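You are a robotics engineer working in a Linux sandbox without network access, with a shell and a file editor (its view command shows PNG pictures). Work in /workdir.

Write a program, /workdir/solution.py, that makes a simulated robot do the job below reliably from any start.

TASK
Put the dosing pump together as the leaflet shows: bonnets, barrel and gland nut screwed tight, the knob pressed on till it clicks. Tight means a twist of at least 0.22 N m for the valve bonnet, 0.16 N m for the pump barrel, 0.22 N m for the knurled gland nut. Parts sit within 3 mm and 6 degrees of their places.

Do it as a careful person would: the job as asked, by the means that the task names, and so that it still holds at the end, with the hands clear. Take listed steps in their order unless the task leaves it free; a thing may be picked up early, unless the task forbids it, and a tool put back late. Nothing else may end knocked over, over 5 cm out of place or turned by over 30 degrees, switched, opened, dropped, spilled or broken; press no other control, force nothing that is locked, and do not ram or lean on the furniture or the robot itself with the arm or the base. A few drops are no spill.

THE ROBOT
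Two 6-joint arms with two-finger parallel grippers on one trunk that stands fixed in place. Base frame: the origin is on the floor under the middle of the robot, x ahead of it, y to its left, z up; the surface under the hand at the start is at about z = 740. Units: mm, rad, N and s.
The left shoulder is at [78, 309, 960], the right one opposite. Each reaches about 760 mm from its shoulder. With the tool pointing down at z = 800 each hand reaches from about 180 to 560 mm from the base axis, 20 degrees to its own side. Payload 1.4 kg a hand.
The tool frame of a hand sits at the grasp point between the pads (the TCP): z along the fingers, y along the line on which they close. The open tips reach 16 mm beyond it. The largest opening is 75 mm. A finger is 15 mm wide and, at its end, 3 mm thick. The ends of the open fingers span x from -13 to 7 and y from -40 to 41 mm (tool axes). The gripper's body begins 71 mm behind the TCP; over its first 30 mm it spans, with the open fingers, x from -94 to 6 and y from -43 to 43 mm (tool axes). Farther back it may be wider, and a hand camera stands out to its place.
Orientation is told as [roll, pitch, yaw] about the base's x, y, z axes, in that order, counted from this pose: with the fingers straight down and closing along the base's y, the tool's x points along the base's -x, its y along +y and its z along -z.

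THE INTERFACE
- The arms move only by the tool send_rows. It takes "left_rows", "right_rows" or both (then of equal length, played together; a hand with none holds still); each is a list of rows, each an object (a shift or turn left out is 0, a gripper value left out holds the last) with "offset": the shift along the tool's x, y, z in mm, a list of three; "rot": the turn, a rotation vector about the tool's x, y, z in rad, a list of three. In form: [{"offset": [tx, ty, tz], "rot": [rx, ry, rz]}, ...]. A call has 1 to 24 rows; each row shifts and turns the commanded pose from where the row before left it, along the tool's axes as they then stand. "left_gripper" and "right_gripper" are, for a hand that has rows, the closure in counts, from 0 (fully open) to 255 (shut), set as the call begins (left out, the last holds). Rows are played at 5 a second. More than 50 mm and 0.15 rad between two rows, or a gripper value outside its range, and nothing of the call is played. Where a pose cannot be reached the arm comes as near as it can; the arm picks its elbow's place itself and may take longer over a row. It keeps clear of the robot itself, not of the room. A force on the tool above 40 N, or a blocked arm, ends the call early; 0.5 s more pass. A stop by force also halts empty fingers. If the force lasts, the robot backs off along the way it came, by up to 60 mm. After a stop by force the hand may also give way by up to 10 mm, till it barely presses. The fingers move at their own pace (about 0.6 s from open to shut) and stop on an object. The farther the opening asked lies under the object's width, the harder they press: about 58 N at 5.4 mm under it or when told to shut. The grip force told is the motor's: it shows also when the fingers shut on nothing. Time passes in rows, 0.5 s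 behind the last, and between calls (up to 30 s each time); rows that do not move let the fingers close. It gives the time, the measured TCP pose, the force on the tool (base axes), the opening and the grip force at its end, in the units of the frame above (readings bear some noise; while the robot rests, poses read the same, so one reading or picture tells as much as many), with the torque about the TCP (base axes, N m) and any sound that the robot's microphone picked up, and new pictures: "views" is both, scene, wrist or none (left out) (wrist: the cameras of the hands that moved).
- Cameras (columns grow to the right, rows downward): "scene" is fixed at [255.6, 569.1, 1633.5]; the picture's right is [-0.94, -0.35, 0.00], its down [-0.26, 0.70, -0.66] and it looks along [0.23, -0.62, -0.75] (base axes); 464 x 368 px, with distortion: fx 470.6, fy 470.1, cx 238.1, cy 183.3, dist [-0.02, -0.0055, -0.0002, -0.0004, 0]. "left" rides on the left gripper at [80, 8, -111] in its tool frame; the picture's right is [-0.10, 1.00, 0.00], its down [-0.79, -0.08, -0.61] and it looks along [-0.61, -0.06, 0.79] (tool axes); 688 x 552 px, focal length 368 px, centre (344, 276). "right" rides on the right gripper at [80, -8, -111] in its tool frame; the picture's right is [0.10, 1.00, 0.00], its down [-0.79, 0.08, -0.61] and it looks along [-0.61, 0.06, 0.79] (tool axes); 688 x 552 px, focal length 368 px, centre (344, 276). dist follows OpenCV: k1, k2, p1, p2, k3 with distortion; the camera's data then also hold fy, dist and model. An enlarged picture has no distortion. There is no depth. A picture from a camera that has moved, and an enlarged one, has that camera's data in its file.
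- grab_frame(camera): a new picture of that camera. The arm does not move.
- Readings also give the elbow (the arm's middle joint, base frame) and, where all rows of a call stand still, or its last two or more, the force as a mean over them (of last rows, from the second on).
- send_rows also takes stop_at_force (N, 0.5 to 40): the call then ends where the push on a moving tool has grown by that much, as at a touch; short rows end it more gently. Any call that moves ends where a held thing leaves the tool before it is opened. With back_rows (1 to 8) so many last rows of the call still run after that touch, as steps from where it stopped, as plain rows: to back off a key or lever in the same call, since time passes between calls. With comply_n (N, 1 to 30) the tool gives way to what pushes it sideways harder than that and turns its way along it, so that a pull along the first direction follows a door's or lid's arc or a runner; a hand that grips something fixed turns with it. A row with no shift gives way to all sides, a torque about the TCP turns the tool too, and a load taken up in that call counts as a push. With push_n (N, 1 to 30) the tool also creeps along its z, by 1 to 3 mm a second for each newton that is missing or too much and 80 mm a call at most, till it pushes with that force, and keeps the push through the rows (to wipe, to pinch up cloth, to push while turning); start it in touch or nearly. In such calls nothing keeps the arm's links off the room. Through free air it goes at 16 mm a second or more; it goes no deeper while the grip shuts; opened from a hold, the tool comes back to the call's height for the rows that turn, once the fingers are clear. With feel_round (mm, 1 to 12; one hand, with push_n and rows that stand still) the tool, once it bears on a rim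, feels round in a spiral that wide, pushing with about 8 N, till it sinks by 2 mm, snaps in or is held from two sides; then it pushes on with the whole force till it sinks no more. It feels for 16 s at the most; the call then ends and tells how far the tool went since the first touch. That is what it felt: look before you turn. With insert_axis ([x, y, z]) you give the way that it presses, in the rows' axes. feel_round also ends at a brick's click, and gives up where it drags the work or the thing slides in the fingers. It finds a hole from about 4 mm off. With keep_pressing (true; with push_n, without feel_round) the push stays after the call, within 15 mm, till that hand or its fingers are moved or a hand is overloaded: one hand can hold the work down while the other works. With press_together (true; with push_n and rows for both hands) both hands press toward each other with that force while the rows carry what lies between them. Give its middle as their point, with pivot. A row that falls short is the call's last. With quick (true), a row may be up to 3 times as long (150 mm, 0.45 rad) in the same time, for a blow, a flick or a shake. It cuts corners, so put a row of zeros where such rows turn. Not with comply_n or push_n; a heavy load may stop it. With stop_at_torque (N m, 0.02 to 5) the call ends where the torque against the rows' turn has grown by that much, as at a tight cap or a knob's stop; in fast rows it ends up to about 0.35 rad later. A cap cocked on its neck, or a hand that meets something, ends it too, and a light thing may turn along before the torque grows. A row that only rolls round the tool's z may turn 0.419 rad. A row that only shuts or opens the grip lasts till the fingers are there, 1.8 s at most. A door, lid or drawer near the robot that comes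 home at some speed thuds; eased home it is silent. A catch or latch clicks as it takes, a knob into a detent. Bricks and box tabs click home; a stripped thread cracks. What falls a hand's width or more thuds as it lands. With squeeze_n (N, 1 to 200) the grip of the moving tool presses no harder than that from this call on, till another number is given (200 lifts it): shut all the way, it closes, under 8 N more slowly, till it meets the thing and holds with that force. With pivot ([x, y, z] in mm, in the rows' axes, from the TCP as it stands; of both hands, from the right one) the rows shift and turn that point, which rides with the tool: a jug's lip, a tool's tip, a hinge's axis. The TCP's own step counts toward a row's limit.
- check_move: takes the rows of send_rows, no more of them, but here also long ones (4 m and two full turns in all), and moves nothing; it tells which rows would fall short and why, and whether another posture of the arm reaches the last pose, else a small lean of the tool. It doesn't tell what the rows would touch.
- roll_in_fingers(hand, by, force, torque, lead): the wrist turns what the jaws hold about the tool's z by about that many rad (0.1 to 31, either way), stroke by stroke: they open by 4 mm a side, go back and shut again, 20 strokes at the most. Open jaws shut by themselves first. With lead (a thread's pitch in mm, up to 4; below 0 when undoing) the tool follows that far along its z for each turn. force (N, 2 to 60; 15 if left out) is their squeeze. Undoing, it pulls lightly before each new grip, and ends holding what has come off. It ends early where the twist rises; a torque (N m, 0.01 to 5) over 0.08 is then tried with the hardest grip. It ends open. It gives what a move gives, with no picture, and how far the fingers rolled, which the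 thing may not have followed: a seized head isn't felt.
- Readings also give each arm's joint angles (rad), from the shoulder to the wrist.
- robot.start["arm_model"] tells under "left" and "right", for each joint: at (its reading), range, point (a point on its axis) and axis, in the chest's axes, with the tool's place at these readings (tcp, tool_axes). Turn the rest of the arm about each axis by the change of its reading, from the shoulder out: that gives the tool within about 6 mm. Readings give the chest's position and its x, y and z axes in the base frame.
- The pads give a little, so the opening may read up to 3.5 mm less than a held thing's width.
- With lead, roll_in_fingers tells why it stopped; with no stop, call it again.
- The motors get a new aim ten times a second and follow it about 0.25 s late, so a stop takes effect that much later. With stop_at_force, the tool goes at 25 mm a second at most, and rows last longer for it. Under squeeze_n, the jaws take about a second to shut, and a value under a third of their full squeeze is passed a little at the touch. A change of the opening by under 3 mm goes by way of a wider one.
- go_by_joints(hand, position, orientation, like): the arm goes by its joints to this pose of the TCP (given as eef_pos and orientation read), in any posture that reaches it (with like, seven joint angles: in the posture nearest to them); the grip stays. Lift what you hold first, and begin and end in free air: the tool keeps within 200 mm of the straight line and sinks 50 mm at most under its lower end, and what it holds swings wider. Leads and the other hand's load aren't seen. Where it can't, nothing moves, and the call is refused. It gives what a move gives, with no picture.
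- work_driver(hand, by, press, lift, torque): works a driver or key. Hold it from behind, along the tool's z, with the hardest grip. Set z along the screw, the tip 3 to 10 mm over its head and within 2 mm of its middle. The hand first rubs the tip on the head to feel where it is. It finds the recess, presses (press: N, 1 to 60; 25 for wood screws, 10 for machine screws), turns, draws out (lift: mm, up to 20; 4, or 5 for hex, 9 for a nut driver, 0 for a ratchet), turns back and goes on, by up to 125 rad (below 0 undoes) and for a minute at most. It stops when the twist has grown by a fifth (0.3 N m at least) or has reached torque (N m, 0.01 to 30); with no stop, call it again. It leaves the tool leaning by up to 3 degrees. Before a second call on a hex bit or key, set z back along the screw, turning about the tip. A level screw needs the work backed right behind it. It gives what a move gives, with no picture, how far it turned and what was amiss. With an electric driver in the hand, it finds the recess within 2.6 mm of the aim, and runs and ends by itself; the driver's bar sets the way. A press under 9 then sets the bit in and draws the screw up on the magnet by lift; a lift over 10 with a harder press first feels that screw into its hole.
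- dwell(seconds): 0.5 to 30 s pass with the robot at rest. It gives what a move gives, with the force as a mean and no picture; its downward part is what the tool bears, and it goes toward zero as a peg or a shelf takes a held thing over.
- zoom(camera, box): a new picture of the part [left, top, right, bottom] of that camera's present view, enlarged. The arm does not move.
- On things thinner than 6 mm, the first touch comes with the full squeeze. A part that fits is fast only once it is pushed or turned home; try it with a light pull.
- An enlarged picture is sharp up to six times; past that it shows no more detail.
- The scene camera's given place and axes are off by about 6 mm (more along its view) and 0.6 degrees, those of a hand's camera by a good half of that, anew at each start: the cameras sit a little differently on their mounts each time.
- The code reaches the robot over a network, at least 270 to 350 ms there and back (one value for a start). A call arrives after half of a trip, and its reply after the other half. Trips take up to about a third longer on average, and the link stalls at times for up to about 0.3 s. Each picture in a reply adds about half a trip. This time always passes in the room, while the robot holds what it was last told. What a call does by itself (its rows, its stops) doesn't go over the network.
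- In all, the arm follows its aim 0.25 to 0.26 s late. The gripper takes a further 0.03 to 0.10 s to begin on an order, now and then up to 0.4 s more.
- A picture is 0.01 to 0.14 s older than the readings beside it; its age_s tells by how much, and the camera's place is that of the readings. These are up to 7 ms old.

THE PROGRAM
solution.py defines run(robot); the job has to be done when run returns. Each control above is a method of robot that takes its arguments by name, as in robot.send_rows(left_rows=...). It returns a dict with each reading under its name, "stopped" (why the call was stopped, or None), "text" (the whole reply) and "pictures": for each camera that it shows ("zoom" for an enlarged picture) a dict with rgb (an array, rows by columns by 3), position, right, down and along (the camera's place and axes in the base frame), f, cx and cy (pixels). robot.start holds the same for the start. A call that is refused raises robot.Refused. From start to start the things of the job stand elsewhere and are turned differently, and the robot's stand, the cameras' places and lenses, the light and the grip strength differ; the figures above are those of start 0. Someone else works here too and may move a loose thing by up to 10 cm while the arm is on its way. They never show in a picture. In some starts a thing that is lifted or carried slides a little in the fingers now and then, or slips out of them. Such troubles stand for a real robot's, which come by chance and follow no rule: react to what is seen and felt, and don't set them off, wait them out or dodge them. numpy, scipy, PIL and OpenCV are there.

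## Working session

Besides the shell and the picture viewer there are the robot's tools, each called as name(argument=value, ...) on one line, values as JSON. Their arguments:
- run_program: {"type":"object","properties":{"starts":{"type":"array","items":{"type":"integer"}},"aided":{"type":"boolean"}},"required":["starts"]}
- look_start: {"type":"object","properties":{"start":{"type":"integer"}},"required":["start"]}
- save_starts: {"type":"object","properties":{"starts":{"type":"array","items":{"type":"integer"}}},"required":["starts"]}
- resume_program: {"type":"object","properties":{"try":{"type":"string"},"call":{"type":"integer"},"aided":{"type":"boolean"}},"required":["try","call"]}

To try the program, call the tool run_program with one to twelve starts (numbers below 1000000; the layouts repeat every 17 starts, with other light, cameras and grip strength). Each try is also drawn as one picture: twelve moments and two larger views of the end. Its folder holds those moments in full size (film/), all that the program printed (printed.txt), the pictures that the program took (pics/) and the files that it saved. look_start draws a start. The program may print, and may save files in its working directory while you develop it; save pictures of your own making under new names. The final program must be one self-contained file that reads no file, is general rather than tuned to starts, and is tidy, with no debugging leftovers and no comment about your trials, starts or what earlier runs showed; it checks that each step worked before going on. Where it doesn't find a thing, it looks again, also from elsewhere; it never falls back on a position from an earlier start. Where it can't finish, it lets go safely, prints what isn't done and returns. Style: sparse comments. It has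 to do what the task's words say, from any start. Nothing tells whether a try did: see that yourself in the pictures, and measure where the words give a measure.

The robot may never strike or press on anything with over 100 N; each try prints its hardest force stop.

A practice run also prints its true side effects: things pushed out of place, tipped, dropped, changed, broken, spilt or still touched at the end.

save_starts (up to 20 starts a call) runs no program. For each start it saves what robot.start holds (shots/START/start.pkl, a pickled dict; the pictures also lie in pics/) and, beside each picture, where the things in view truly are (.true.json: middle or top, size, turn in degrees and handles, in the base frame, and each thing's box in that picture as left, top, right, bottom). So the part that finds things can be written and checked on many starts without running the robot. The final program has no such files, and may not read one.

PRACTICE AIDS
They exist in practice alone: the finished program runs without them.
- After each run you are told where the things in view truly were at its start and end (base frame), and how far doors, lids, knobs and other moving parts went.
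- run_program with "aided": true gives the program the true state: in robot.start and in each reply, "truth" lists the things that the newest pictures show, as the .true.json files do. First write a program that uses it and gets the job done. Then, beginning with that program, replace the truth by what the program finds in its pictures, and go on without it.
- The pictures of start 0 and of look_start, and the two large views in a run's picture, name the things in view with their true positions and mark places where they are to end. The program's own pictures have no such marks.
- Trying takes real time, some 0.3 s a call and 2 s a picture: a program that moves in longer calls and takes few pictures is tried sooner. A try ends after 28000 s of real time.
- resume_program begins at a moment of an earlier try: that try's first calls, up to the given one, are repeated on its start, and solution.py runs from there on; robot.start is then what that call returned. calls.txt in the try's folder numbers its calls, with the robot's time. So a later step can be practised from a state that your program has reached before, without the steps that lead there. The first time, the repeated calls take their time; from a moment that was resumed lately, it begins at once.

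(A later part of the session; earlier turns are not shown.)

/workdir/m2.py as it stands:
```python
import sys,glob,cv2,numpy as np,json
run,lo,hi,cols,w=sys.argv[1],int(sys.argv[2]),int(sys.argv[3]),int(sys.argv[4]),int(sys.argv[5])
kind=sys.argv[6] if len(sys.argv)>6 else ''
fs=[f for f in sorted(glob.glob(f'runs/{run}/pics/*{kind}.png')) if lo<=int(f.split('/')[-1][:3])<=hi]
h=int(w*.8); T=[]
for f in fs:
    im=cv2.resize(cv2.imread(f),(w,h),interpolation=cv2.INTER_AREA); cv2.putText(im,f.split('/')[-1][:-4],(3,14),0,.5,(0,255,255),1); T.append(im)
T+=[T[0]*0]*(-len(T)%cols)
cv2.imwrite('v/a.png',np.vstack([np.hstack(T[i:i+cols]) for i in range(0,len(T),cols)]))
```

View /workdir/v/ends2.png

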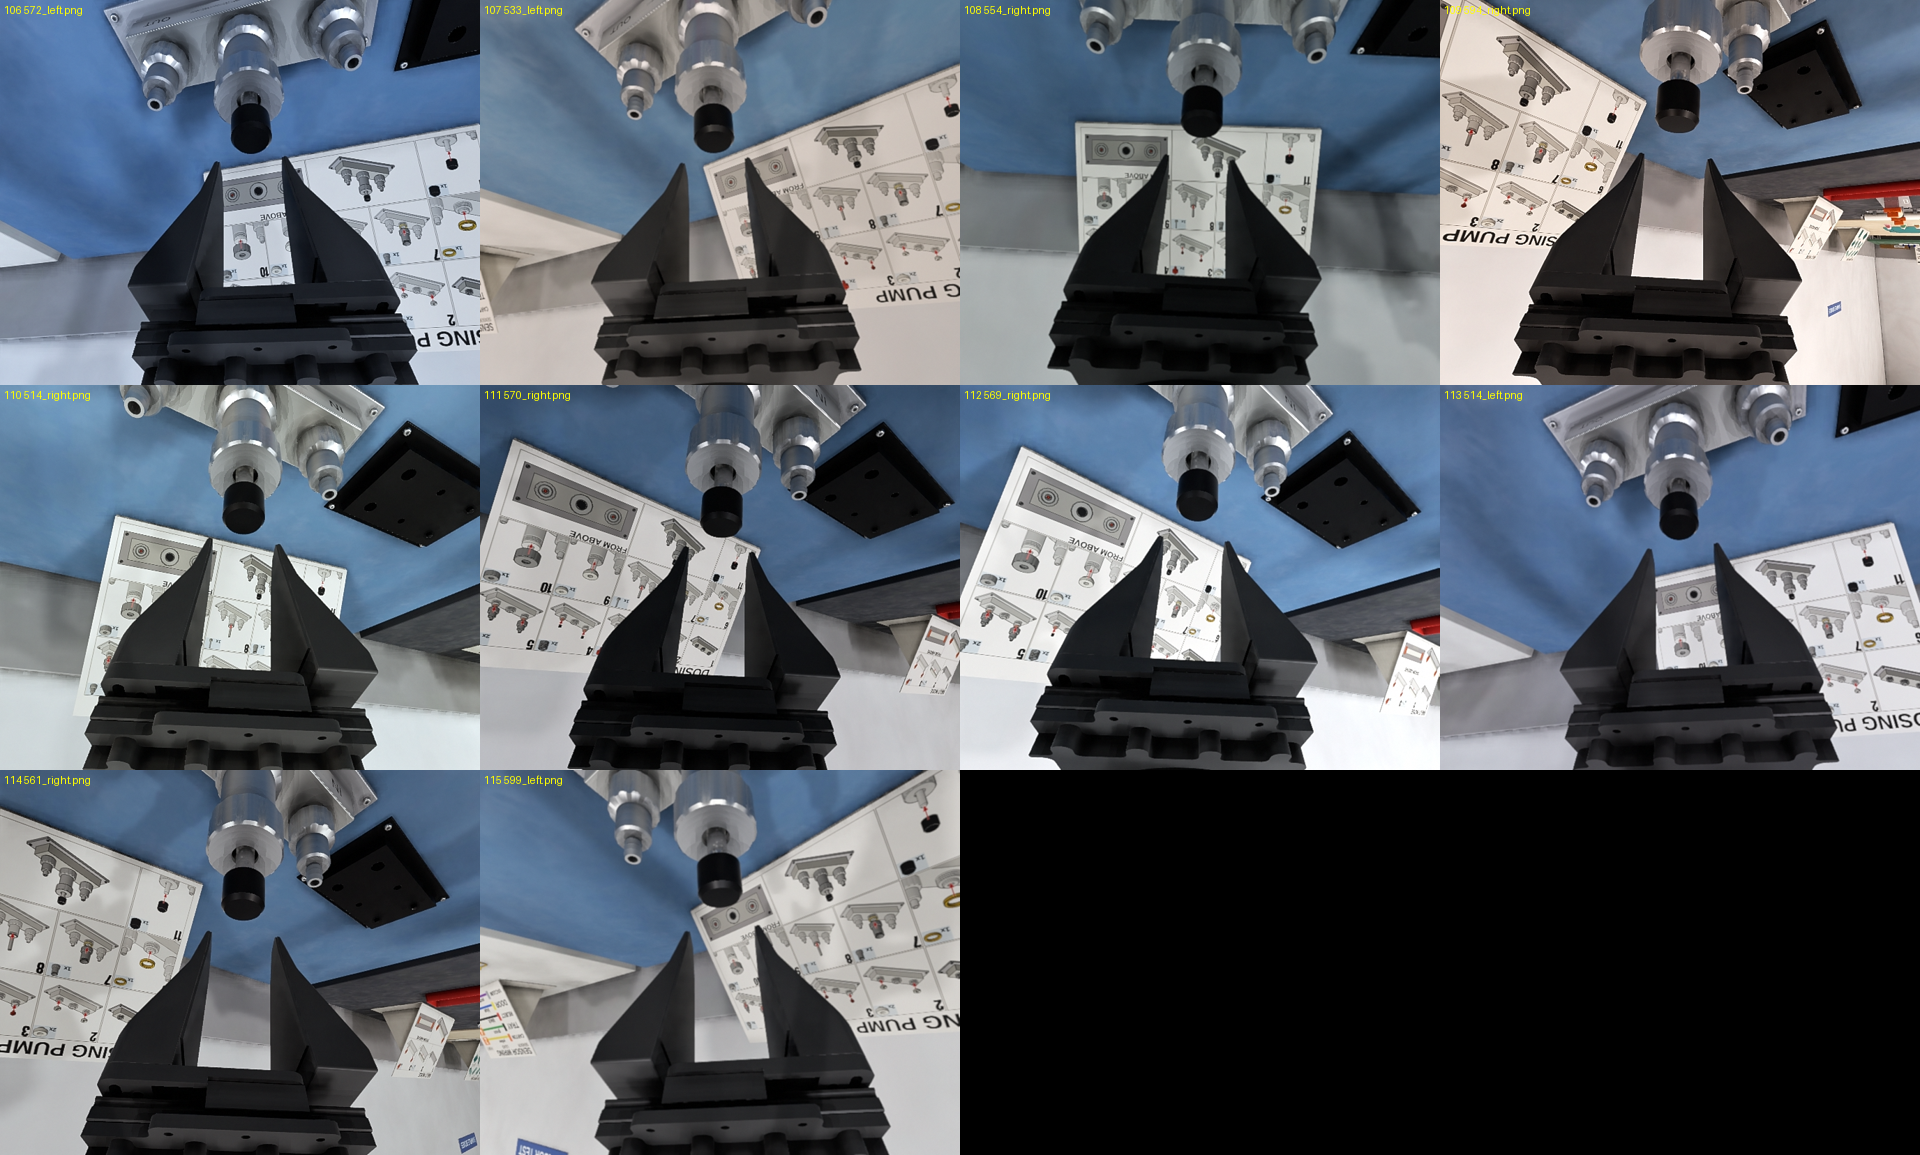

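View /workdir/v/a.png

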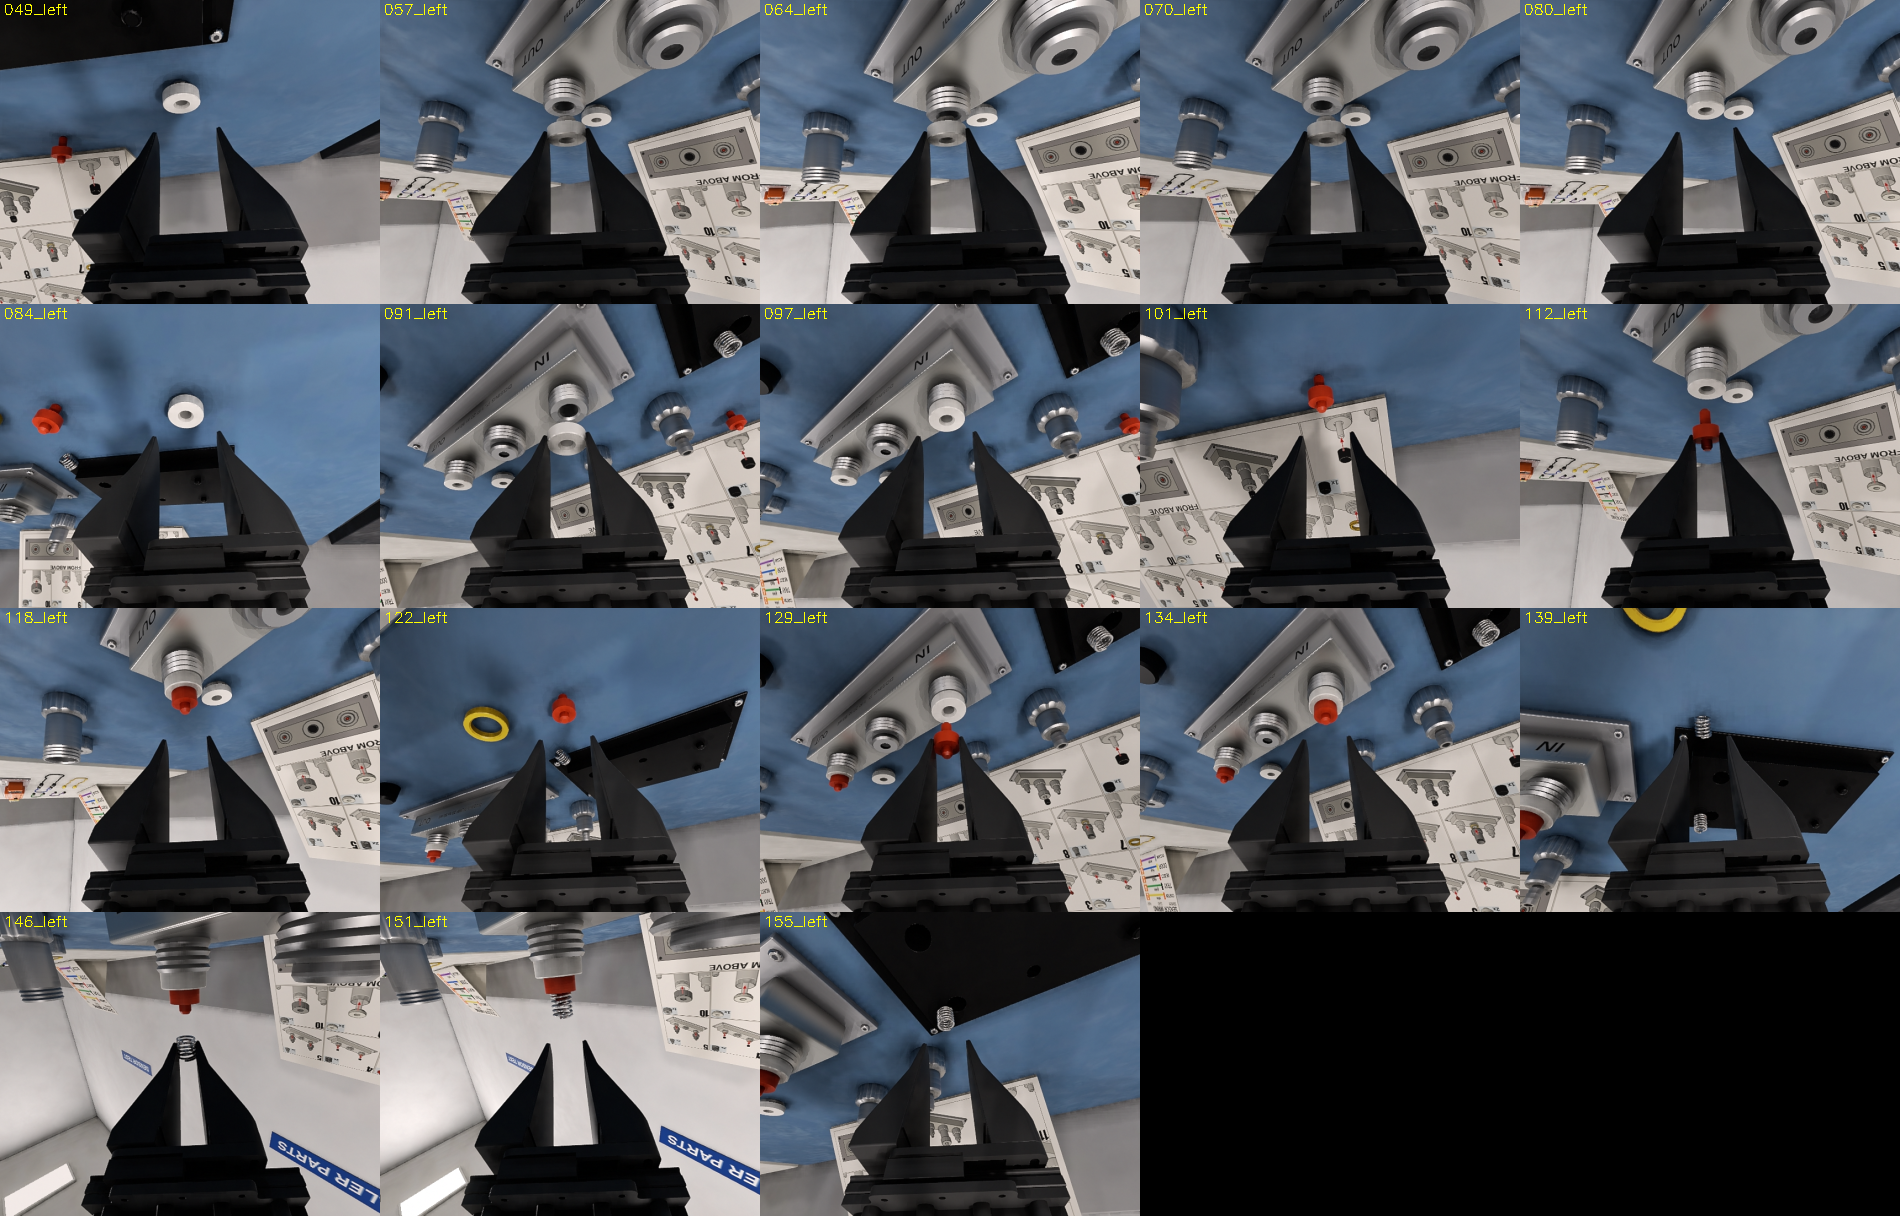

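run_program(starts=[116,117,118,119])

```text
start 116: the program ran to its end; ended at 1664 s after 510 calls; force stops 0; side effects: none; picture: runs/040_start116/film.png
truly, at the start (base frame, mm): valve seat middle [356.0, 237.0, 748.0], turned -20.0 degrees; poppet middle [348.0, 670.0, 755.0], turned 133.0 degrees; valve spring middle [245.0, 342.0, 748.0], turned -8.0 degrees; valve seat middle [438.0, 269.0, 748.0], turned -101.0 degrees; poppet middle [346.0, 472.0, 755.0], turned -30.0 degrees; valve spring middle [351.0, 400.0, 748.0], turned -137.0 degrees; seal ring middle [652.0, 390.0, 744.0], turned 43.0 degrees; piston middle [728.0, 278.0, 792.0], turned -145.0 degrees; guide bush middle [522.0, 509.0, 748.0], turned 64.0 degrees; valve bonnet middle [438.0, 563.0, 775.0], turned 123.0 degrees; valve bonnet middle [281.0, 747.0, 775.0], turned -167.0 degrees; pump barrel middle [502.0, 161.0, 780.0], turned 138.0 degrees; knurled gland nut middle [718.0, 43.0, 752.0], turned -96.0 degrees; rod knob middle [644.0, 197.0, 751.0], turned -83.0 degrees
truly, at the end (base frame, mm): poppet middle [393.0, 433.0, 806.0], turned 36.0 degrees; valve spring middle [392.0, 433.0, 822.0], turned -157.0 degrees; piston middle [449.0, 379.0, 854.0], turned -148.0 degrees; guide bush middle [450.0, 379.0, 863.0], turned 70.0 degrees; valve bonnet middle [504.0, 323.0, 818.0], turned 84.0 degrees; valve bonnet middle [394.0, 433.0, 818.0], turned 142.0 degrees; pump barrel middle [449.0, 378.0, 823.0], turned 168.0 degrees; knurled gland nut middle [449.0, 378.0, 863.0], turned -70.0 degrees; rod knob middle [450.0, 379.0, 907.0], turned -62.0 degrees; leaflet middle [596.0, 656.0, 873.0], turned -42.0 degrees
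Trying again: the fingers don't get round the nut.
The pump is assembled.

start 117: the program ran to its end; ended at 1182 s after 370 calls; force stops 0; side effects: none; picture: runs/040_start117/film.png
truly, at the start (base frame, mm): valve seat middle [690.0, 67.0, 748.0], turned 177.0 degrees; poppet middle [659.0, -3.0, 755.0], turned 8.0 degrees; valve spring middle [494.0, -43.0, 748.0], turned -142.0 degrees; valve seat middle [400.0, -149.0, 748.0], turned 126.0 degrees; poppet middle [365.0, -53.0, 755.0], turned -175.0 degrees; valve spring middle [476.0, -128.0, 748.0], turned -105.0 degrees; seal ring middle [646.0, -187.0, 744.0], turned -156.0 degrees; piston middle [649.0, -400.0, 792.0], turned 70.0 degrees; guide bush middle [752.0, -570.0, 748.0], turned -82.0 degrees; valve bonnet middle [505.0, 239.0, 775.0], turned 0.0 degrees; valve bonnet middle [357.0, -233.0, 775.0], turned 99.0 degrees; pump barrel middle [415.0, -517.0, 780.0], turned 169.0 degrees; knurled gland nut middle [493.0, -492.0, 752.0], turned -96.0 degrees; rod knob middle [540.0, -415.0, 751.0], turned -138.0 degrees
truly, at the end (base frame, mm): valve seat middle [766.0, 87.0, 748.0], turned 149.0 degrees; poppet middle [659.0, -3.0, 755.0], turned 8.0 degrees; valve seat middle [535.0, -278.0, 796.0], turned 105.0 degrees; seal ring middle [646.0, -187.0, 744.0], turned -156.0 degrees; piston middle [649.0, -400.0, 792.0], turned 70.0 degrees; guide bush middle [752.0, -570.0, 748.0], turned -82.0 degrees; valve bonnet middle [505.0, 239.0, 775.0], turned 0.0 degrees; pump barrel middle [415.0, -517.0, 780.0], turned 169.0 degrees; knurled gland nut middle [493.0, -492.0, 752.0], turned -96.0 degrees; scrap tray middle [530.0, 775.0, 755.0], turned -90.0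 degrees
Trying again: the seat was moved.
Trying again: the seat can't be reached.
Trying again: the seat isn't where it was.
Trying again: the seat isn't where it was.
Trying again: the seat can't be reached.
Trying again: the seat can't be reached.
Trying again: the seat can't be reached.
Trying again: the seat didn't come between the fingers.
Trying again: the seat can't be reached.
Giving up: the seat can't be reached.
Not done: seat, poppet, poppet, spring, spring, bonnet, bonnet, ring, barrel, piston, bush, nut, knob.

start 118: the program ran to its end; ended at 2070 s after 641 calls; force stops 0; side effects: none; picture: runs/040_start118/film.png
truly, at the start (base frame, mm): valve seat middle [382.0, 245.0, 748.0], turned -140.0 degrees; poppet middle [622.0, 174.0, 755.0], turned 133.0 degrees; valve spring middle [525.0, 45.0, 756.0], turned 117.0 degrees; valve seat middle [353.0, 167.0, 748.0], turned 25.0 degrees; poppet middle [570.0, 190.0, 755.0], turned -46.0 degrees; valve spring middle [473.0, 499.0, 748.0], turned -117.0 degrees; seal ring middle [370.0, 108.0, 744.0], turned -8.0 degrees; piston middle [690.0, -287.0, 792.0], turned 148.0 degrees; guide bush middle [577.0, 110.0, 748.0], turned 150.0 degrees; valve bonnet middle [687.0, 339.0, 775.0], turned -132.0 degrees; valve bonnet middle [628.0, 239.0, 775.0], turned -22.0 degrees; pump barrel middle [494.0, -246.0, 780.0], turned -54.0 degrees; knurled gland nut middle [331.0, 30.0, 752.0], turned 2.0 degrees; rod knob middle [590.0, -137.0, 751.0], turned 118.0 degrees
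truly, at the end (base frame, mm): piston middle [485.0, 100.0, 854.0], turned -163.0 degrees; guide bush middle [485.0, 99.0, 863.0], turned -162.0 degrees; valve bonnet middle [485.0, 178.0, 818.0], turned -159.0 degrees; valve bonnet middle [485.0, 22.0, 818.0], turned -57.0 degrees; pump barrel middle [485.0, 100.0, 823.0], turned -18.0 degrees; knurled gland nut middle [485.0, 100.0, 863.0], turned 12.0 degrees; rod knob middle [485.0, 100.0, 907.0], turned 152.0 degrees
Trying again: the fingers don't get round the spring.
The pump is assembled.

start 119: the program ran to its end; ended at 1663 s after 535 calls; force stops 0; side effects: none; picture: runs/040_start119/film.png
truly, at the start (base frame, mm): valve seat middle [382.0, 29.0, 748.0], turned -52.0 degrees; poppet middle [442.0, 279.0, 758.0], turned -109.0 degrees; valve spring middle [321.0, 52.0, 748.0], turned 102.0 degrees; valve seat middle [611.0, -128.0, 748.0], turned 37.0 degrees; poppet middle [384.0, 81.0, 755.0], turned 91.0 degrees; valve spring middle [585.0, 90.0, 748.0], turned 163.0 degrees; seal ring middle [583.0, -260.0, 744.0], turned -148.0 degrees; piston middle [366.0, -261.0, 792.0], turned 98.0 degrees; guide bush middle [573.0, -7.0, 748.0], turned 117.0 degrees; valve bonnet middle [342.0, 158.0, 775.0], turned 86.0 degrees; valve bonnet middle [658.0, 173.0, 775.0], turned 162.0 degrees; pump barrel middle [537.0, -167.0, 780.0], turned -19.0 degrees; knurled gland nut middle [416.0, -181.0, 752.0], turned -114.0 degrees; rod knob middle [389.0, -57.0, 751.0], turned 104.0 degrees
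truly, at the end (base frame, mm): poppet middle [486.0, 78.0, 806.0], turned -133.0 degrees; valve spring middle [487.0, 77.0, 822.0], turned 156.0 degrees; seal ring middle [485.0, 0.0, 798.0], turned -146.0 degrees; piston middle [485.0, 0.0, 854.0], turned 126.0 degrees; guide bush middle [485.0, 0.0, 863.0], turned 86.0 degrees; valve bonnet middle [485.0, 78.0, 818.0], turned 78.0 degrees; valve bonnet middle [485.0, -78.0, 818.0], turned 124.0 degrees; pump barrel middle [485.0, 0.0, 823.0], turned 0.0 degrees; knurled gland nut middle [485.0, 0.0, 863.0], turned -106.0 degrees; rod knob middle [484.0, 0.0, 907.0], turned 103.0 degrees
Trying again: the ring doesn't go in.
Trying again: the ring doesn't go in.
The pump is assembled.
```

```bash
cd /workdir && ls runs/040_start117/pics/*.png | xargs -n1 basename | tr '\n' ' ' && python m2.py 040_start117 45 260 6 330 left
```

```text
000_left.png 000_right.png 000_scene.png 005_right.png 007_zoom.png 008_right.png 009_right.png 011_right.png 012_right.png 014_right.png 017_left.png 018_zoom.png 019_left.png 021_left.png 022_left.png 024_left.png 025_left.png 027_left.png 029_zoom.png 033_right.png 035_zoom.png 036_right.png 038_zoom.png 039_right.png 041_zoom.png 042_right.png 044_zoom.png 045_zoom.png 046_zoom.png 047_right.png 049_zoom.png 050_right.png 051_zoom.png 053_right.png 055_zoom.png 056_right.png 057_zoom.png 059_zoom.png 060_zoom.png 065_left.png 066_zoom.png 069_right.png 071_zoom.png 075_right.png 082_right.png 088_right.png 094_left.png 095_zoom.png 101_left.png 113_right.png 115_zoom.png 116_zoom.png 117_zoom.png 118_zoom.png 119_right.png 120_zoom.png 121_right.png 122_zoom.png 125_right.png 126_zoom.png 130_right.png 131_zoom.png 134_right.png 135_zoom.png 136_zoom.png 138_zoom.png 139_zoom.png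 140_right.png 141_zoom.png 142_right.png 143_zoom.png 147_right.png 148_zoom.png 151_right.png 152_zoom.png 153_right.png 154_zoom.png 156_zoom.png 157_zoom.png 158_zoom.png 159_right.png 160_zoom.png 161_right.png 162_zoom.png 163_zoom.png 164_zoom.png 165_zoom.png 166_right.png 168_zoom.png 169_right.png 170_zoom.png 172_right.png 173_zoom.png 175_right.png 177_zoom.png 178_zoom.png 179_right.png 180_zoom.png 181_right.png 182_zoom.png 187_left.png 188_zoom.png 191_left.png 202_right.png 203_zoom.png 205_zoom.png 206_zoom.png 207_zoom.png 208_right.png 209_zoom.png 210_right.png 211_zoom.png 213_right.png 214_zoom.png 216_right.png 218_zoom.png 219_zoom.png 220_zoom.png 221_right.png 222_zoom.png 223_right.png 224_zoom.png 225_zoom.png 226_zoom.png 227_zoom.png 231_left.png 233_zoom.png 236_left.png 247_right.png 248_zoom.png 249_zoom.png 250_zoom.png 251_zoom.png 252_right.png 253_zoom.png 254_right.png 255_zoom.png 256_zoom.png 258_zoom.png 259_right.png 260_zoom.png 261_right.png 262_zoom.png 263_right.png 264_zoom.png 268_left.png 269_zoom.png 273_left.png 283_right.png 284_zoom.png 286_zoom.png 287_zoom.png 288_zoom.png 289_right.png 290_zoom.png 291_right.png 292_zoom.png 294_right.png 295_zoom.png 297_right.png 298_zoom.png 299_zoom.png 300_zoom.png 301_right.png 303_zoom.png 304_right.png 305_zoom.png 309_left.png 310_zoom.png 312_right.png 313_zoom.png 314_zoom.png 315_zoom.png 316_zoom.png 317_right.png 319_zoom.png 320_right.png 321_right.png 322_right.png 323_zoom.png 324_zoom.png 325_right.png 326_zoom.png 327_right.png 328_zoom.png 329_zoom.png 330_right.png 332_zoom.png 333_right.png 334_zoom.png 335_zoom.png 336_zoom.png 337_right.png 338_zoom.png 340_left.png 341_zoom.png 342_left.png 343_left.png 344_zoom.png 345_zoom.png 346_zoom.png 347_zoom.png 348_left.png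 350_zoom.png 351_left.png 352_zoom.png 355_right.png 356_zoom.png 360_left.png 361_zoom.png 366_right.png 367_zoom.png 370_right.png 380_right.png 382_zoom.png 383_zoom.png 384_right.png 385_zoom.png 386_right.png 387_zoom.png 389_right.png 390_zoom.png 391_right.png 392_zoom.png 393_right.png 394_zoom.png 397_left.png 399_zoom.png 402_left.png 409_left.png 410_zoom.png 413_left.png 
```

View /workdir/v/a.png

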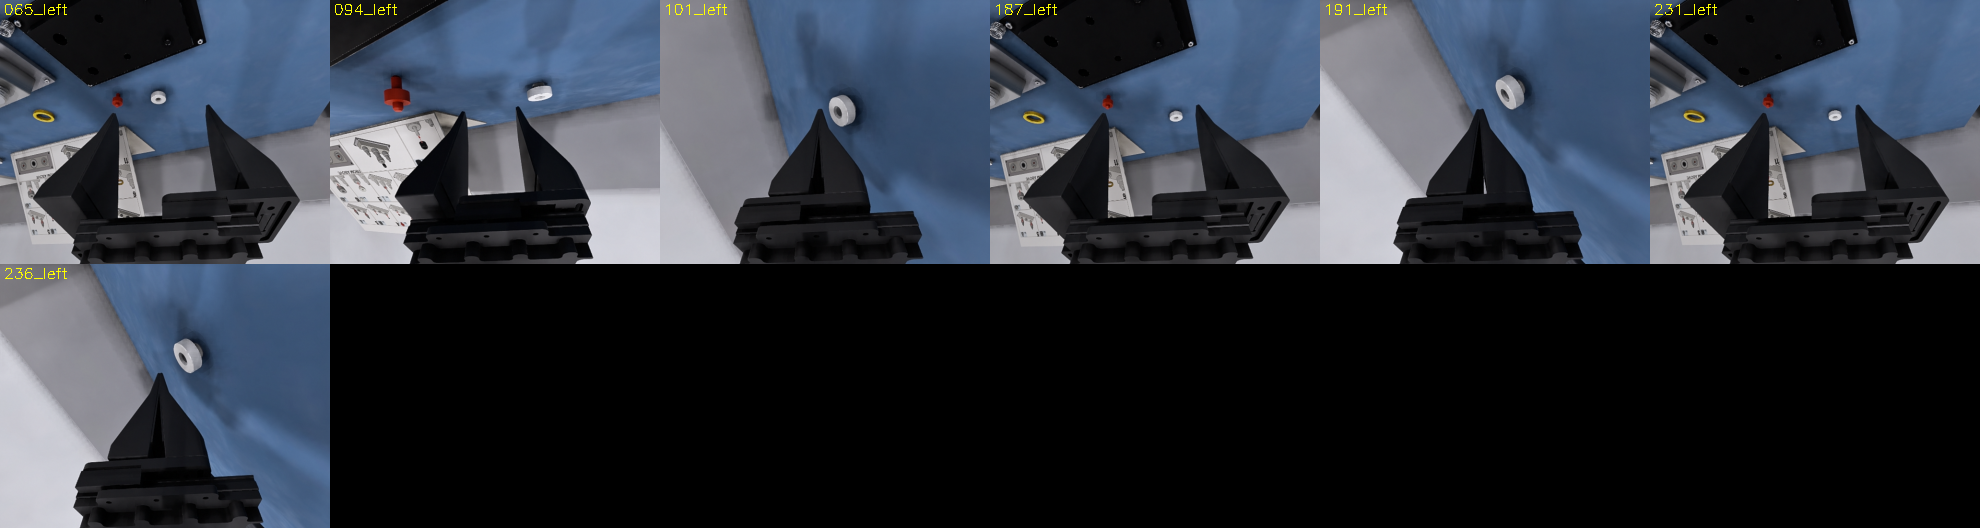

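View /workdir/runs/040_start117/film.png

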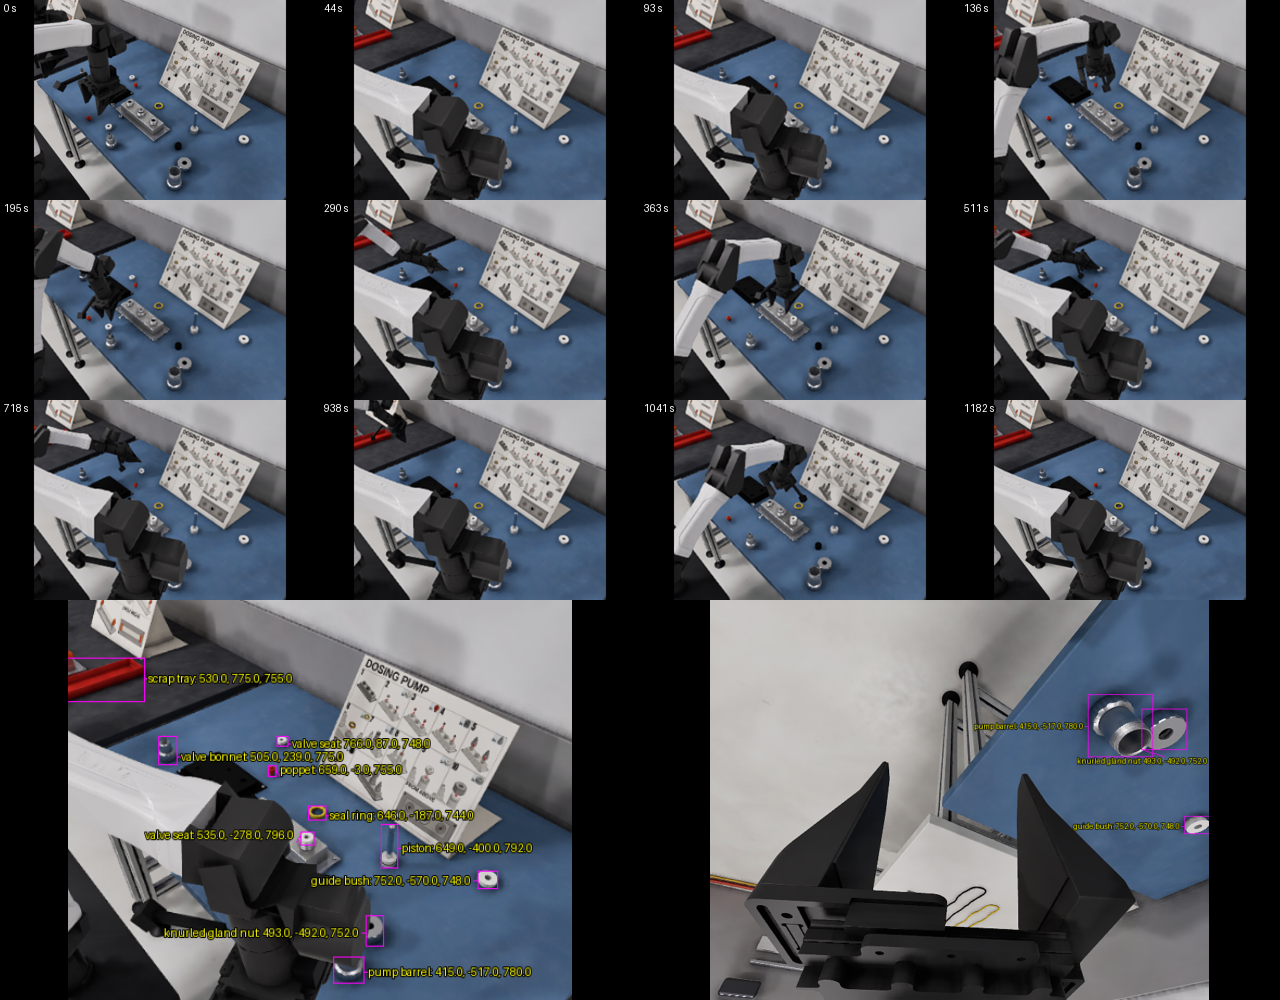

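```bash
cd /workdir && sed -n 1190,1625p solution.py
```

```text
ROSE = np.array([[0, 0, 0], [1, 0, 0], [0, 1, 0], [-1, 0, 0], [0, -1, 0]])
CORNERS = np.array([[1, 1, 0], [1, -1, 0], [-1, -1, 0], [-1, 1, 0]])
LEAST = {"spring": .36, "bonnet": .43, "boss": .47, "rod": .45}


# How far each joint trails its command while it moves, and how much more for each metre of lever that it bears.
FRICTION, BEARING = rad([.41, .43, .28, .56, .68, .61]), rad([0, 2.08, 2.07, 4.5, 0, 0])
STIFFNESS = np.array([75, 75, 75, 10, 10, 10])
WEIGHT = {"bonnet": 1.5, "barrel": 1.5, "nut": 1.5, "piston": 1.2}
ROW_SHIFT, ROW_TURN = 48, 0.145


class Trouble(Exception):
    """A step didn't work out."""


class Hopeless(Exception):
    """There is no use in trying again."""


class Stopped(Trouble):
    """The robot ended a move early."""


class Misheld(Trouble):
    """The load has to be set down and taken anew."""


class Lost(Trouble):
    """A part isn't where it should be; it was last known at `place`."""

    def __init__(self, kind, place, why):
        super().__init__(f"the {kind} {why}")
        self.kind, self.place = kind, place


def steps_between(A, B, shift, turn):
    angle = rotvec(A[:3, :3].T @ B[:3, :3])
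    n = int(np.ceil(max(norm(B[:3, 3] - A[:3, 3]) / shift, norm(angle) / turn, 1e-6)))
    t = np.arange(1, n + 1)[:, None] / n
    return pose(A[:3, :3] @ rot(t * angle), A[:3, 3] + t * (B[:3, 3] - A[:3, 3]))


class Arm:
    def __init__(self, robot, world, hand):
        self.robot, self.world, self.hand = robot, world, hand
        self.rig = Rig(world, robot.start, hand)
        self.chain, self.side = self.rig.chain, 1 if hand == "left" else -1
        self.load, self.tilt, self.clicked, self.barred = None, np.zeros(3), False, []
        self.sense, self.command, self.table = np.zeros(6), None, np.array([80., 108, 139])
        self.note(robot.start)

    def note(self, reply):
        self.reply, self.q = reply, self.chain.ik(read_pose(reply, self.hand))[0]
        self.width = reply[self.hand + "_gripper_width"]
        sounds = [line for line in reply.get("text", "").split("\n") if line.startswith("heard")]
        self.clicked |= any("snap" in sound or "click" in sound for sound in sounds)

    @property
    def pose(self):
        return self.rig.tool(self.q, self.sense)

    def anchor(self):
        """Rows are steps from the commanded pose; a move by the joints makes that pose known."""
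        T = shifted(self.chain.fk(self.q), 2 * UP)
        angles = Rotation.from_matrix(T[:3, :3] @ DOWN).as_euler("xyz")
        self.command = self.chain.fk(self.q)
        with suppress(self.robot.Refused):
            self.note(self.robot.go_by_joints(hand=self.hand, position=T[:3, 3].tolist(), orientation=angles.tolist(),
                                              like=self.reply[self.hand + "_joint angles"]))
            self.command = T

    def send(self, commands=(), still=1, opening=None, **options):
        """Play commanded joint angles, one to a row."""
        if self.command is None and len(commands):
            self.anchor()
        rows = []
        low, high = self.chain.range.T
        for goal in self.chain.fk(np.clip(np.reshape(commands, (-1, 6)), low + .01, high - .01)):
            for T in steps_between(self.command, goal, ROW_SHIFT, ROW_TURN):
                step = inv(self.command) @ T
                rows.append({"offset": step[:3, 3].tolist(), "rot": rotvec(step[:3, :3]).tolist()})
                self.command = T
        rows += [{}] * still
        if opening is not None:
            options[self.hand + "_gripper"] = int(round(255 * (1 - np.clip(opening / 75, 0, 1))))
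        views = options.pop("views", "none")
        for part in np.array_split(np.arange(len(rows)), [*range(len(rows) % 24 or 24, len(rows), 24)]):
            last = part[-1] == len(rows) - 1
            self.note(self.robot.send_rows(**{self.hand + "_rows": [rows[i] for i in part]}, **options,
                                           views=views if last else "none"))
            stopped, short = self.reply["stopped"], "out of reach" in self.reply["text"]
            if stopped or short:
                self.command = self.chain.fk(self.q) if "is now the measured one" in self.reply["text"] else None
            if short and len(commands) and not stopped:
                stopped = "out of reach"
                self.barred.append(self.q)
            if self.load is not None and (self.width < 4 or "left the tool" in str(stopped)):
                load, self.load = self.load, None
                raise Lost(load.shape.kind, apply(self.pose, load.middle), "fell from the fingers")
            if stopped:
                raise Stopped(f"the {self.hand} arm was stopped: {stopped}")

    def friction(self, q):
        return self.sense * (FRICTION + BEARING * np.abs(self.rig.levers(q)))

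    def lag(self, q):
        """How far the joints trail their commands, from friction and under the load's weight."""
        if self.load is None:
            return self.friction(q)
        return self.friction(q) - WEIGHT.get(self.load.shape.kind, 0) * self.rig.levers(q, self.load.middle) / STIFFNESS

    def lead(self, path, play=rad(.08)):
        """Commands that draw the joints along a path in spite of their lag."""
        commands, before = [], self.q
        for q in path:
            self.sense = np.clip(self.sense + (q - before) / play, -1, 1)
            commands.append(q + self.lag(q))
            before = q
        return np.array(commands)

    def release(self, opening):
        """Relax the joints and open the fingers."""
        self.load = None
        with suppress(Stopped):
            self.send([self.q], still=1)
        self.send(still=3, opening=opening)

    def push(self, force):
        """Press the load straight down, by commanding the soft joints beyond where they stand."""
        goal = self.q + self.friction(self.q) + force * self.rig.levers(self.q, self.load.middle) / STIFFNESS
        self.send(np.linspace(self.q + self.lag(self.q) + self.trim, goal, 5)[1:], still=3)

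    def paced(self, path, speed, final):
        """A joint path in steps of `speed` mm to a row that shorten to `final` at its end."""
        path = np.vstack([self.q, path])
        T = self.chain.fk(path)
        turns = norm(rotvec(T[:-1, :3, :3].transpose(0, 2, 1) @ T[1:, :3, :3]), axis=1)
        way = np.r_[0, np.cumsum(np.maximum(norm(np.diff(T[:, :3, 3], axis=0), axis=1), 300 * turns) + 1e-6)]
        left, step = [0], final
        while left[-1] < way[-1]:
            left.append(left[-1] + step)
            step = min(speed, 1.6 * step, max(speed / 3, (way[-1] - left[-1]) / 2))
        marks = way[-1] * (1 - np.array(left[-2::-1]) / left[-1])
        return np.stack([np.interp(marks, way, joint) for joint in path.T], 1)

    def follow(self, path, speed=40, final=4, **options):
        self.send(self.lead(self.paced(path, speed, final)), **options)

    @property
    def trim(self):
        """By how much the joints trail their commands more than was expected."""
        return np.zeros(6) if self.command is None else self.chain.ik(self.command)[0] - self.q - self.lag(self.q)

    @property
    def foot(self):
        return PINCH if self.load is None else self.load.middle - self.load.axis * self.load.shape.height / 2

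    def tipped(self, T, tilt):
        R, foot = rot(tilt), apply(T, self.foot)
        return pose(R @ T[:3, :3], foot + R @ (T[:3, 3] - foot))

    def lean_in(self, T):
        """A small tilt that, dying out on the way down from a pose, keeps every joint moving: none then sticks."""
        tilts = np.stack(np.meshgrid(*[rad([-2.5, 0, 2.5])] * 3), -1).reshape(-1, 3)
        end = self.rig.joints(shifted(T, -RUN_UP * UP))[0]
        plain, moves = end - self.rig.joints(T)[0], end - self.rig.joints(self.tipped(T, tilts))[0]
        against = np.abs(plain) * (plain * moves < 0)
        return tilts[((np.abs(moves) / [.4, 1, .8, 1, 1, 1]).min(1) - 3 * against.sum(1)).argmax()]

    def approaches(self, above, afresh=False):
        """Trims for tries at one way down; before each new try the hand rises, so that the joints lag as they did."""
        trims = []
        for _ in range(5):
            trims.append(self.trim)
            if afresh or len(trims) > 1:
                sense = self.sense
                self.follow(self.line(above), 8, 4, still=0)
                self.sense = sense
            yield np.mean(trims[-3:], 0)

    def carry_on(self, goals, speed, trim=None, **options):
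        """Go on through true poses with the trim that the joints need now, or needed on such a way before."""
        trim = self.trim if trim is None else trim
        path = np.vstack([self.line(goal, start) for start, goal in zip([self.pose] + goals, goals)])
        self.send(self.lead(self.paced(path, speed, 1), rad(.3)) + trim, **options)

    def line(self, T, start=None):
        """Joint angles along the straight way to a true pose."""
        return self.rig.joints(steps_between(self.pose if start is None else start, T, 3, .02), self.sense)[0]

    def look(self, box=None):
        """A picture from the hand camera at rest; with a box, an enlarged part of it."""
        if box is None:
            picture = self.robot.grab_frame(camera=self.hand)["pictures"][self.hand]
        else:
            picture = self.robot.zoom(camera=self.hand, box=[int(n) for n in box])["pictures"]["zoom"]
        return self.develop(picture)

    def develop(self, picture):
        pixels = picture["rgb"][::4, ::4].reshape(-1, 3).astype(float)
        blue = pixels[(pixels[:, 2] > 1.35 * pixels[:, 0]) & (pixels[:, 2] > 60)]
        if len(blue) > .1 * len(pixels):
            self.table = np.median(blue, 0)
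        view = View(picture["rgb"], picture["f"], np.array([picture["cx"], picture["cy"]]) - .5,
                    np.ones(picture["rgb"].shape[:2], np.uint8), self.table)
        view.free &= mask_fingers(view, inv(self.rig.mount), self.width, 1.2)
        q = self.chain.ik(camera_pose(picture) @ inv(self.rig.told_mount))[0]
        return Look(self.rig, q, self.sense.copy(), view)

    def glance(self):
        """The picture that came with the last move."""
        return self.develop(self.reply["pictures"][self.hand])

    def close_up(self, points, margin=8):
        """An enlarged picture of these points of the world."""
        lens = self.robot.start["pictures"][self.hand]
        h, w = lens["rgb"].shape[:2]
        P = apply(inv(self.pose @ self.rig.mount), points)
        uv = P[:, :2] / P[:, 2:] * lens["f"] + [lens["cx"], lens["cy"]]
        half = np.ptp(uv, axis=0) / 2 + margin * lens["f"] / P[:, 2].min()
        half = np.array([w, h]) * np.clip((half / [w, h]).max(), 1 / 12, .5)
        middle = np.clip((uv.min(0) + uv.max(0)) / 2, half, [w, h] - half)
        return self.look(np.round(np.r_[middle - half, middle + half]))

    def find_fingers(self):
        """Place the camera on the hand by what it shows of the open fingers."""
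        view = self.close_up(apply(self.pose, finger_edges(self.width)[0]), 14).view
        view.free[2:-2, 2:-2] = 1
        tool, score = fit_fingers(view, inv(self.rig.told_mount), 75)
        if score > .6:
            self.rig.finger_mount = inv(tool)
        return score > .6


# Where the fingertips end above a part's bottom, and the width between the pads there.
GRIP = {"seat": (10, 28), "poppet": (15, 19), "spring": (4, 14), "ring": (1.8, 39), "bush": (8.5, 38), "bonnet": (29, 30),
        "barrel": (42, 40), "nut": (14, 50), "piston": (68, 12), "knob": (7, 26)}
# The tilt from which a part still falls back on its bottom, and the tilt with which it lies on its side.
TIPPING = {"seat": .25, "spring": .3, "ring": .5, "bush": .4, "bonnet": .3, "barrel": .28, "nut": .4,
           "piston": .14, "knob": .35}
LYING = {"bonnet": 1.8, "barrel": 1.66, "piston": 1.69}
PINCH, RUN_UP, HOVER = np.array([0, 0, 9.0]), 20, 18
TURNS, LEANS = rad(np.arange(-115, 116, 5.)), rad(np.r_[-40, -37, -34, -30:45:5, 43:60:2, 62, 65])
Load = namedtuple("Load", "shape middle axis")


def box_points(low, high, step):
    grid = np.stack(np.meshgrid(*[np.linspace(a, b, int((b - a) / step) + 2) for a, b in zip(low, high)]), -1).reshape(-1, 3)
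    return grid[((grid == low) | (grid == high)).any(1)]


BODY = np.vstack([box_points([-92, -44, -100], [6, 44, -64], 14), box_points([-80, -40, -200], [-8, 40, -100], 25),
                  box_points([0, -12, -132], [80, 12, -116], 20),
                  apply(pose(rot([0, -.66, 0]), [80, 0, -111]), box_points([-12, -21, -23], [12, 21, 0], 14))])

# The hand as the robot sees it when it keeps clear of itself: middles and radii.
BALLS = np.array([[-21, 0, -16.5, 47], [-38, 0, -68, 71], [-44, 0, -166, 38], [90, 0, -112, 19]])


@lru_cache
def hand_points(width):
    """Points on the hand, in the tool's frame."""
    points = []
    for z in (15, 11, 6, 0, -7, -14, -22, -30, -40, -52, -62):
        near, far, thick = (np.interp(-z, -FINGER[:, 0], FINGER[:, k]) for k in (1, 2, 3))
        points += [(x, side * (width / 2 + y), z) for x in np.linspace(near, far, 3 + int(z < 0) + int(z < -25))
                   for y in (0, thick) for side in (1, -1)]
    return np.vstack([points, BODY])


def part_points(shape, middle, axis):
    x, a = unit(np.cross(axis, [.3, .5, .2])), np.arange(10)[:, None] * np.pi / 5
    circle = np.cos(a) * x + np.sin(a) * np.cross(axis, x)
    return np.vstack([middle + (z - shape.height / 2) * axis + r * circle for r, z in shape.hull])


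def outline(arm, opening):
    """Points on the hand and on its load."""
    return np.vstack([hand_points(opening)] + ([] if arm.load is None else [part_points(*arm.load)]))


def screened(C, place, solids):
    """How far something is in the line of sight from each of these cameras to a place, from 0 to 1."""
    line = place + np.linspace(.05, .8, 30)[:, None] * (C[..., None, :3, 3] - place)
    near = [solid for solid in solids if isinstance(solid, Box) or 10 < norm(level(solid.middle - place)) < 200]
    return np.max([ramp(solid.distance(line).min(-1), 5, -1) for solid in near], 0, initial=0)


def clearances(T, points, solids):
    """The gaps at each tool pose between the points and the table and each solid; more is asked far from the tips."""
    P, extra = apply(T, points), .07 * np.clip(norm((points - PINCH)[:, ::2], axis=1) - 8, 0, 80)
    gaps = [(P[..., 2] - TABLE - extra).min(-1)]
    for solid in solids:
        near = np.abs(P - solid.middle).max(-1) < solid.size + 30
        if near.any():
            gap = np.full(near.shape, 99.)
            gap[near] = solid.distance(P[near])
            gaps.append((gap - extra).min(-1))
    return np.array(gaps)


def crowding(T, points, solids):
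    gaps = clearances(T, points, solids)
    return np.where(gaps > 0, np.maximum(4 / (gaps.clip(0) + .7) - .25, 0), np.inf).sum(0)


def body_gap(arm, q):
    """How far the hand is from the beam that the arms stand on and from the arm's own foot."""
    def outside(*d):
        return norm(np.maximum(d, 0), axis=0) + np.minimum(np.max(d, 0), 0) - BALLS[:, 3]

    x, y, z = np.moveaxis(apply(arm.chain.fk(q), BALLS[:, :3]), -1, 0)
    foot = np.hypot(x - arm.chain.base[0], y - arm.chain.base[1])
    return np.minimum(outside(x - 162, np.abs(y) - 435, z - 848), outside(foot - 60, z - 1010)).min(-1)


def strain(arm, T):
    """The joint angles for tool poses, and a cost that grows toward the arm's limits and is infinite past them."""
    q, stretch = arm.rig.joints(T)
    low, high = arm.chain.range.T
    true = q + np.maximum(arm.rig.bend(q, 0), 0)
    room, gap = np.degrees(np.minimum(q - low, high - true).min(-1)), body_gap(arm, q)
    stretch = np.maximum(stretch, np.cos((q[..., 2] - arm.chain.zero[2]) / 2))
    cost = 3 * ramp(stretch, .9, .995) ** 2 + 2 * ramp(room, 10, 1.5) ** 2 + 4 * ramp(gap, 35, 0) ** 2
    cost += ramp(abs(q[..., 4] - np.pi / 2), .3, 1.3)
    cost += sum(5 * ramp(norm(q - barred, axis=-1), .4, .1) for barred in arm.barred)
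    return q, np.where((room > 1.5) & (stretch < .995) & (gap > 0), cost, np.inf)


def held(shape, lean, tips, tilt=0):
    """A part between the fingers when they lean so far and it is tilted so far; their tips end `tips` above its bottom."""
    def reach(slant):
        slant = min(abs(slant), 1.2)
        return 6 * np.cos(slant) + 5.8 * np.sin(slant)

    axis, vertical = attitude(0, lean + tilt)[2], attitude(0, lean)[2]
    middle = (shape.height / 2 - tips - reach(lean + tilt)) * axis
    return Load(shape, PINCH + middle - max(0, middle @ vertical + reach(lean) + 1.8 - shape.rest(tilt)) * vertical, axis)


def at_the_tips(load, lean):
    """The same grip, but higher up and with the part further out, for a little more reach."""
    return load._replace(middle=load.middle + np.array([4, 0, -2.5]) @ attitude(0, lean))


def at_the_edge(load):
    """The same grip, but higher up and with the part near the fingers' straight edge, for a part that stands at a wall."""
    return load._replace(middle=load.middle + [2.5, 0, 3])


def slant(load):
    """The lean of the fingers at which the load is upright."""
    return np.arctan2(-load.axis[0], -load.axis[2])


def carrying(load, middle, heading, tilt=0):
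    """Tool poses that hold a load with its middle there and its top tilted so far toward the heading."""
    forward = unit(np.cross([0, 1, 0], load.axis))
    R = rot(np.multiply.outer(heading, UP)) @ rot([0, tilt, 0]) @ np.array([forward, np.cross(load.axis, forward), load.axis])
    return pose(R, middle - R @ load.middle)


def bearing(v):
    return np.arctan2(v[1], v[0])


def effort(arm, T, rise, widths, solids):
    """The cost of coming down to each tool pose from `rise` above it."""
    cost = np.max([strain(arm, shifted(T, height * UP))[1] for height in (0, rise, rise + RUN_UP)], 0)
    ok = np.isfinite(cost)
    if ok.any():
        points = np.vstack([hand_points(width) for width in widths])
        cost[ok] += np.max([crowding(shifted(T[ok], height * UP), points, solids) for height in (0, 10, rise)], 0)
    return cost


def best_heading(arm, load, middle, rise, widths, solids, tilt=0, turns=TURNS):
    """The cheapest heading to come down on a place, and its cost."""
    headings = bearing(middle[:2] - arm.chain.base) + turns
    T = carrying(load, middle, headings, tilt)
    cost = effort(arm, T, rise, widths, solids) + .1 * np.abs(np.sin(turns))
    cost += 1.2 * screened(shifted(T @ arm.rig.mount, rise * UP), middle, solids)
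    return cost.min(), headings[cost.argmin()]


def widest_stroke(arm, load, middle, rise, width, solids):
    """The headings between which the hand can swing furthest round a part."""
    headings = bearing(middle[:2] - arm.chain.base) + TURNS
    T = carrying(load, middle, headings)
    ok = strain(arm, T)[1] < 1.6
    if ok.any():
        ok[ok] = crowding(T[ok], hand_points(width), solids) < 1.6
    runs = np.flatnonzero(np.diff(np.r_[0, ok, 0])).reshape(-1, 2)
    low, high = max(runs, key=np.ptp, default=(0, 1))
    entry = effort(arm, T[low:high], rise, [width], solids) + .1 * np.arange(high - low)[::-1]
    return (headings[high - 1], headings[low], headings[low + entry.argmin()]) if np.isfinite(entry.min()) else (0, 0, 0)


def route(arm, goal, solids, opening):
    """A joint path to a tool pose, clear of the solids and as low as can be."""
    ends, points = np.array([arm.q, arm.rig.joints(goal)[0]]), np.vstack([hand_points(round(arm.width)), outline(arm, opening)])
    best, widest = None, -np.inf
    for height, pull in [(height, pull) for pull in (0, 70, 150) for height in (0, 800, 830, 860, 890, 920, 950, 990)]:
        vias = [ends[0], raised(arm, ends[0], height, pull), raised(arm, ends[1], height, pull), ends[1]]
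        path = np.vstack([np.linspace(a, b, int(norm(b - a) / .02) + 2) for a, b in zip(vias, vias[1:])])
        T = arm.rig.tool(path)
        gaps = clearances(T, points, solids).min(0)
        near_ends = [min(gaps[k], 16) - 1.5 + .15 * norm(T[:, :3, 3] - T[k, :3, 3], axis=1) for k in (0, -1)]
        wanted = np.minimum(np.min(near_ends, 0), 16)
        spare = (gaps - wanted).min() - 30 * np.isinf(strain(arm, T[5:-5])[1]).mean() if len(T) > 10 else (gaps - wanted).min()
        if spare > widest:
            best, widest = path, spare
        if spare > -.5:
            break
    if widest < -12:
        raise Trouble(f"the {arm.hand} hand finds no free way")
    return best


def raised(arm, q, height, pull):
    """The posture lifted to a height and drawn toward the shoulder, leaning more where the arm needs it."""
    T = arm.rig.tool(q)
    out = unit(np.r_[T[:2, 3] - arm.chain.base, 0])
    pull = min(pull, max(0, norm(T[:2, 3] - arm.chain.base) - 330))
    place = T[:3, 3] + max(0, height - T[2, 3]) * UP - pull * out
    if norm(place - T[:3, 3]) < 1:
        return q
    options, cost = strain(arm, pose(rot(np.multiply.outer(rad(np.arange(0, 40, 3.)), np.cross(out, UP))) @ T[:3, :3], place))
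    return options[(cost + .15 * np.arange(len(cost))).argmin()] if np.isfinite(cost).any() else q


# Survey poses: distance and bearing from the shoulder, height, lean, turn of the heading.
SURVEY = [(320, 45, 960, 0, -10), (455, 40, 1000, 24, 0), (455, 8, 1000, 24, 0), (455, -24, 1000, 24, 0),
          (320, -42, 960, 0, 10), (240, -5, 910, -25, 0)]
Find = namedtuple("Find", "value look sight place axis")
```

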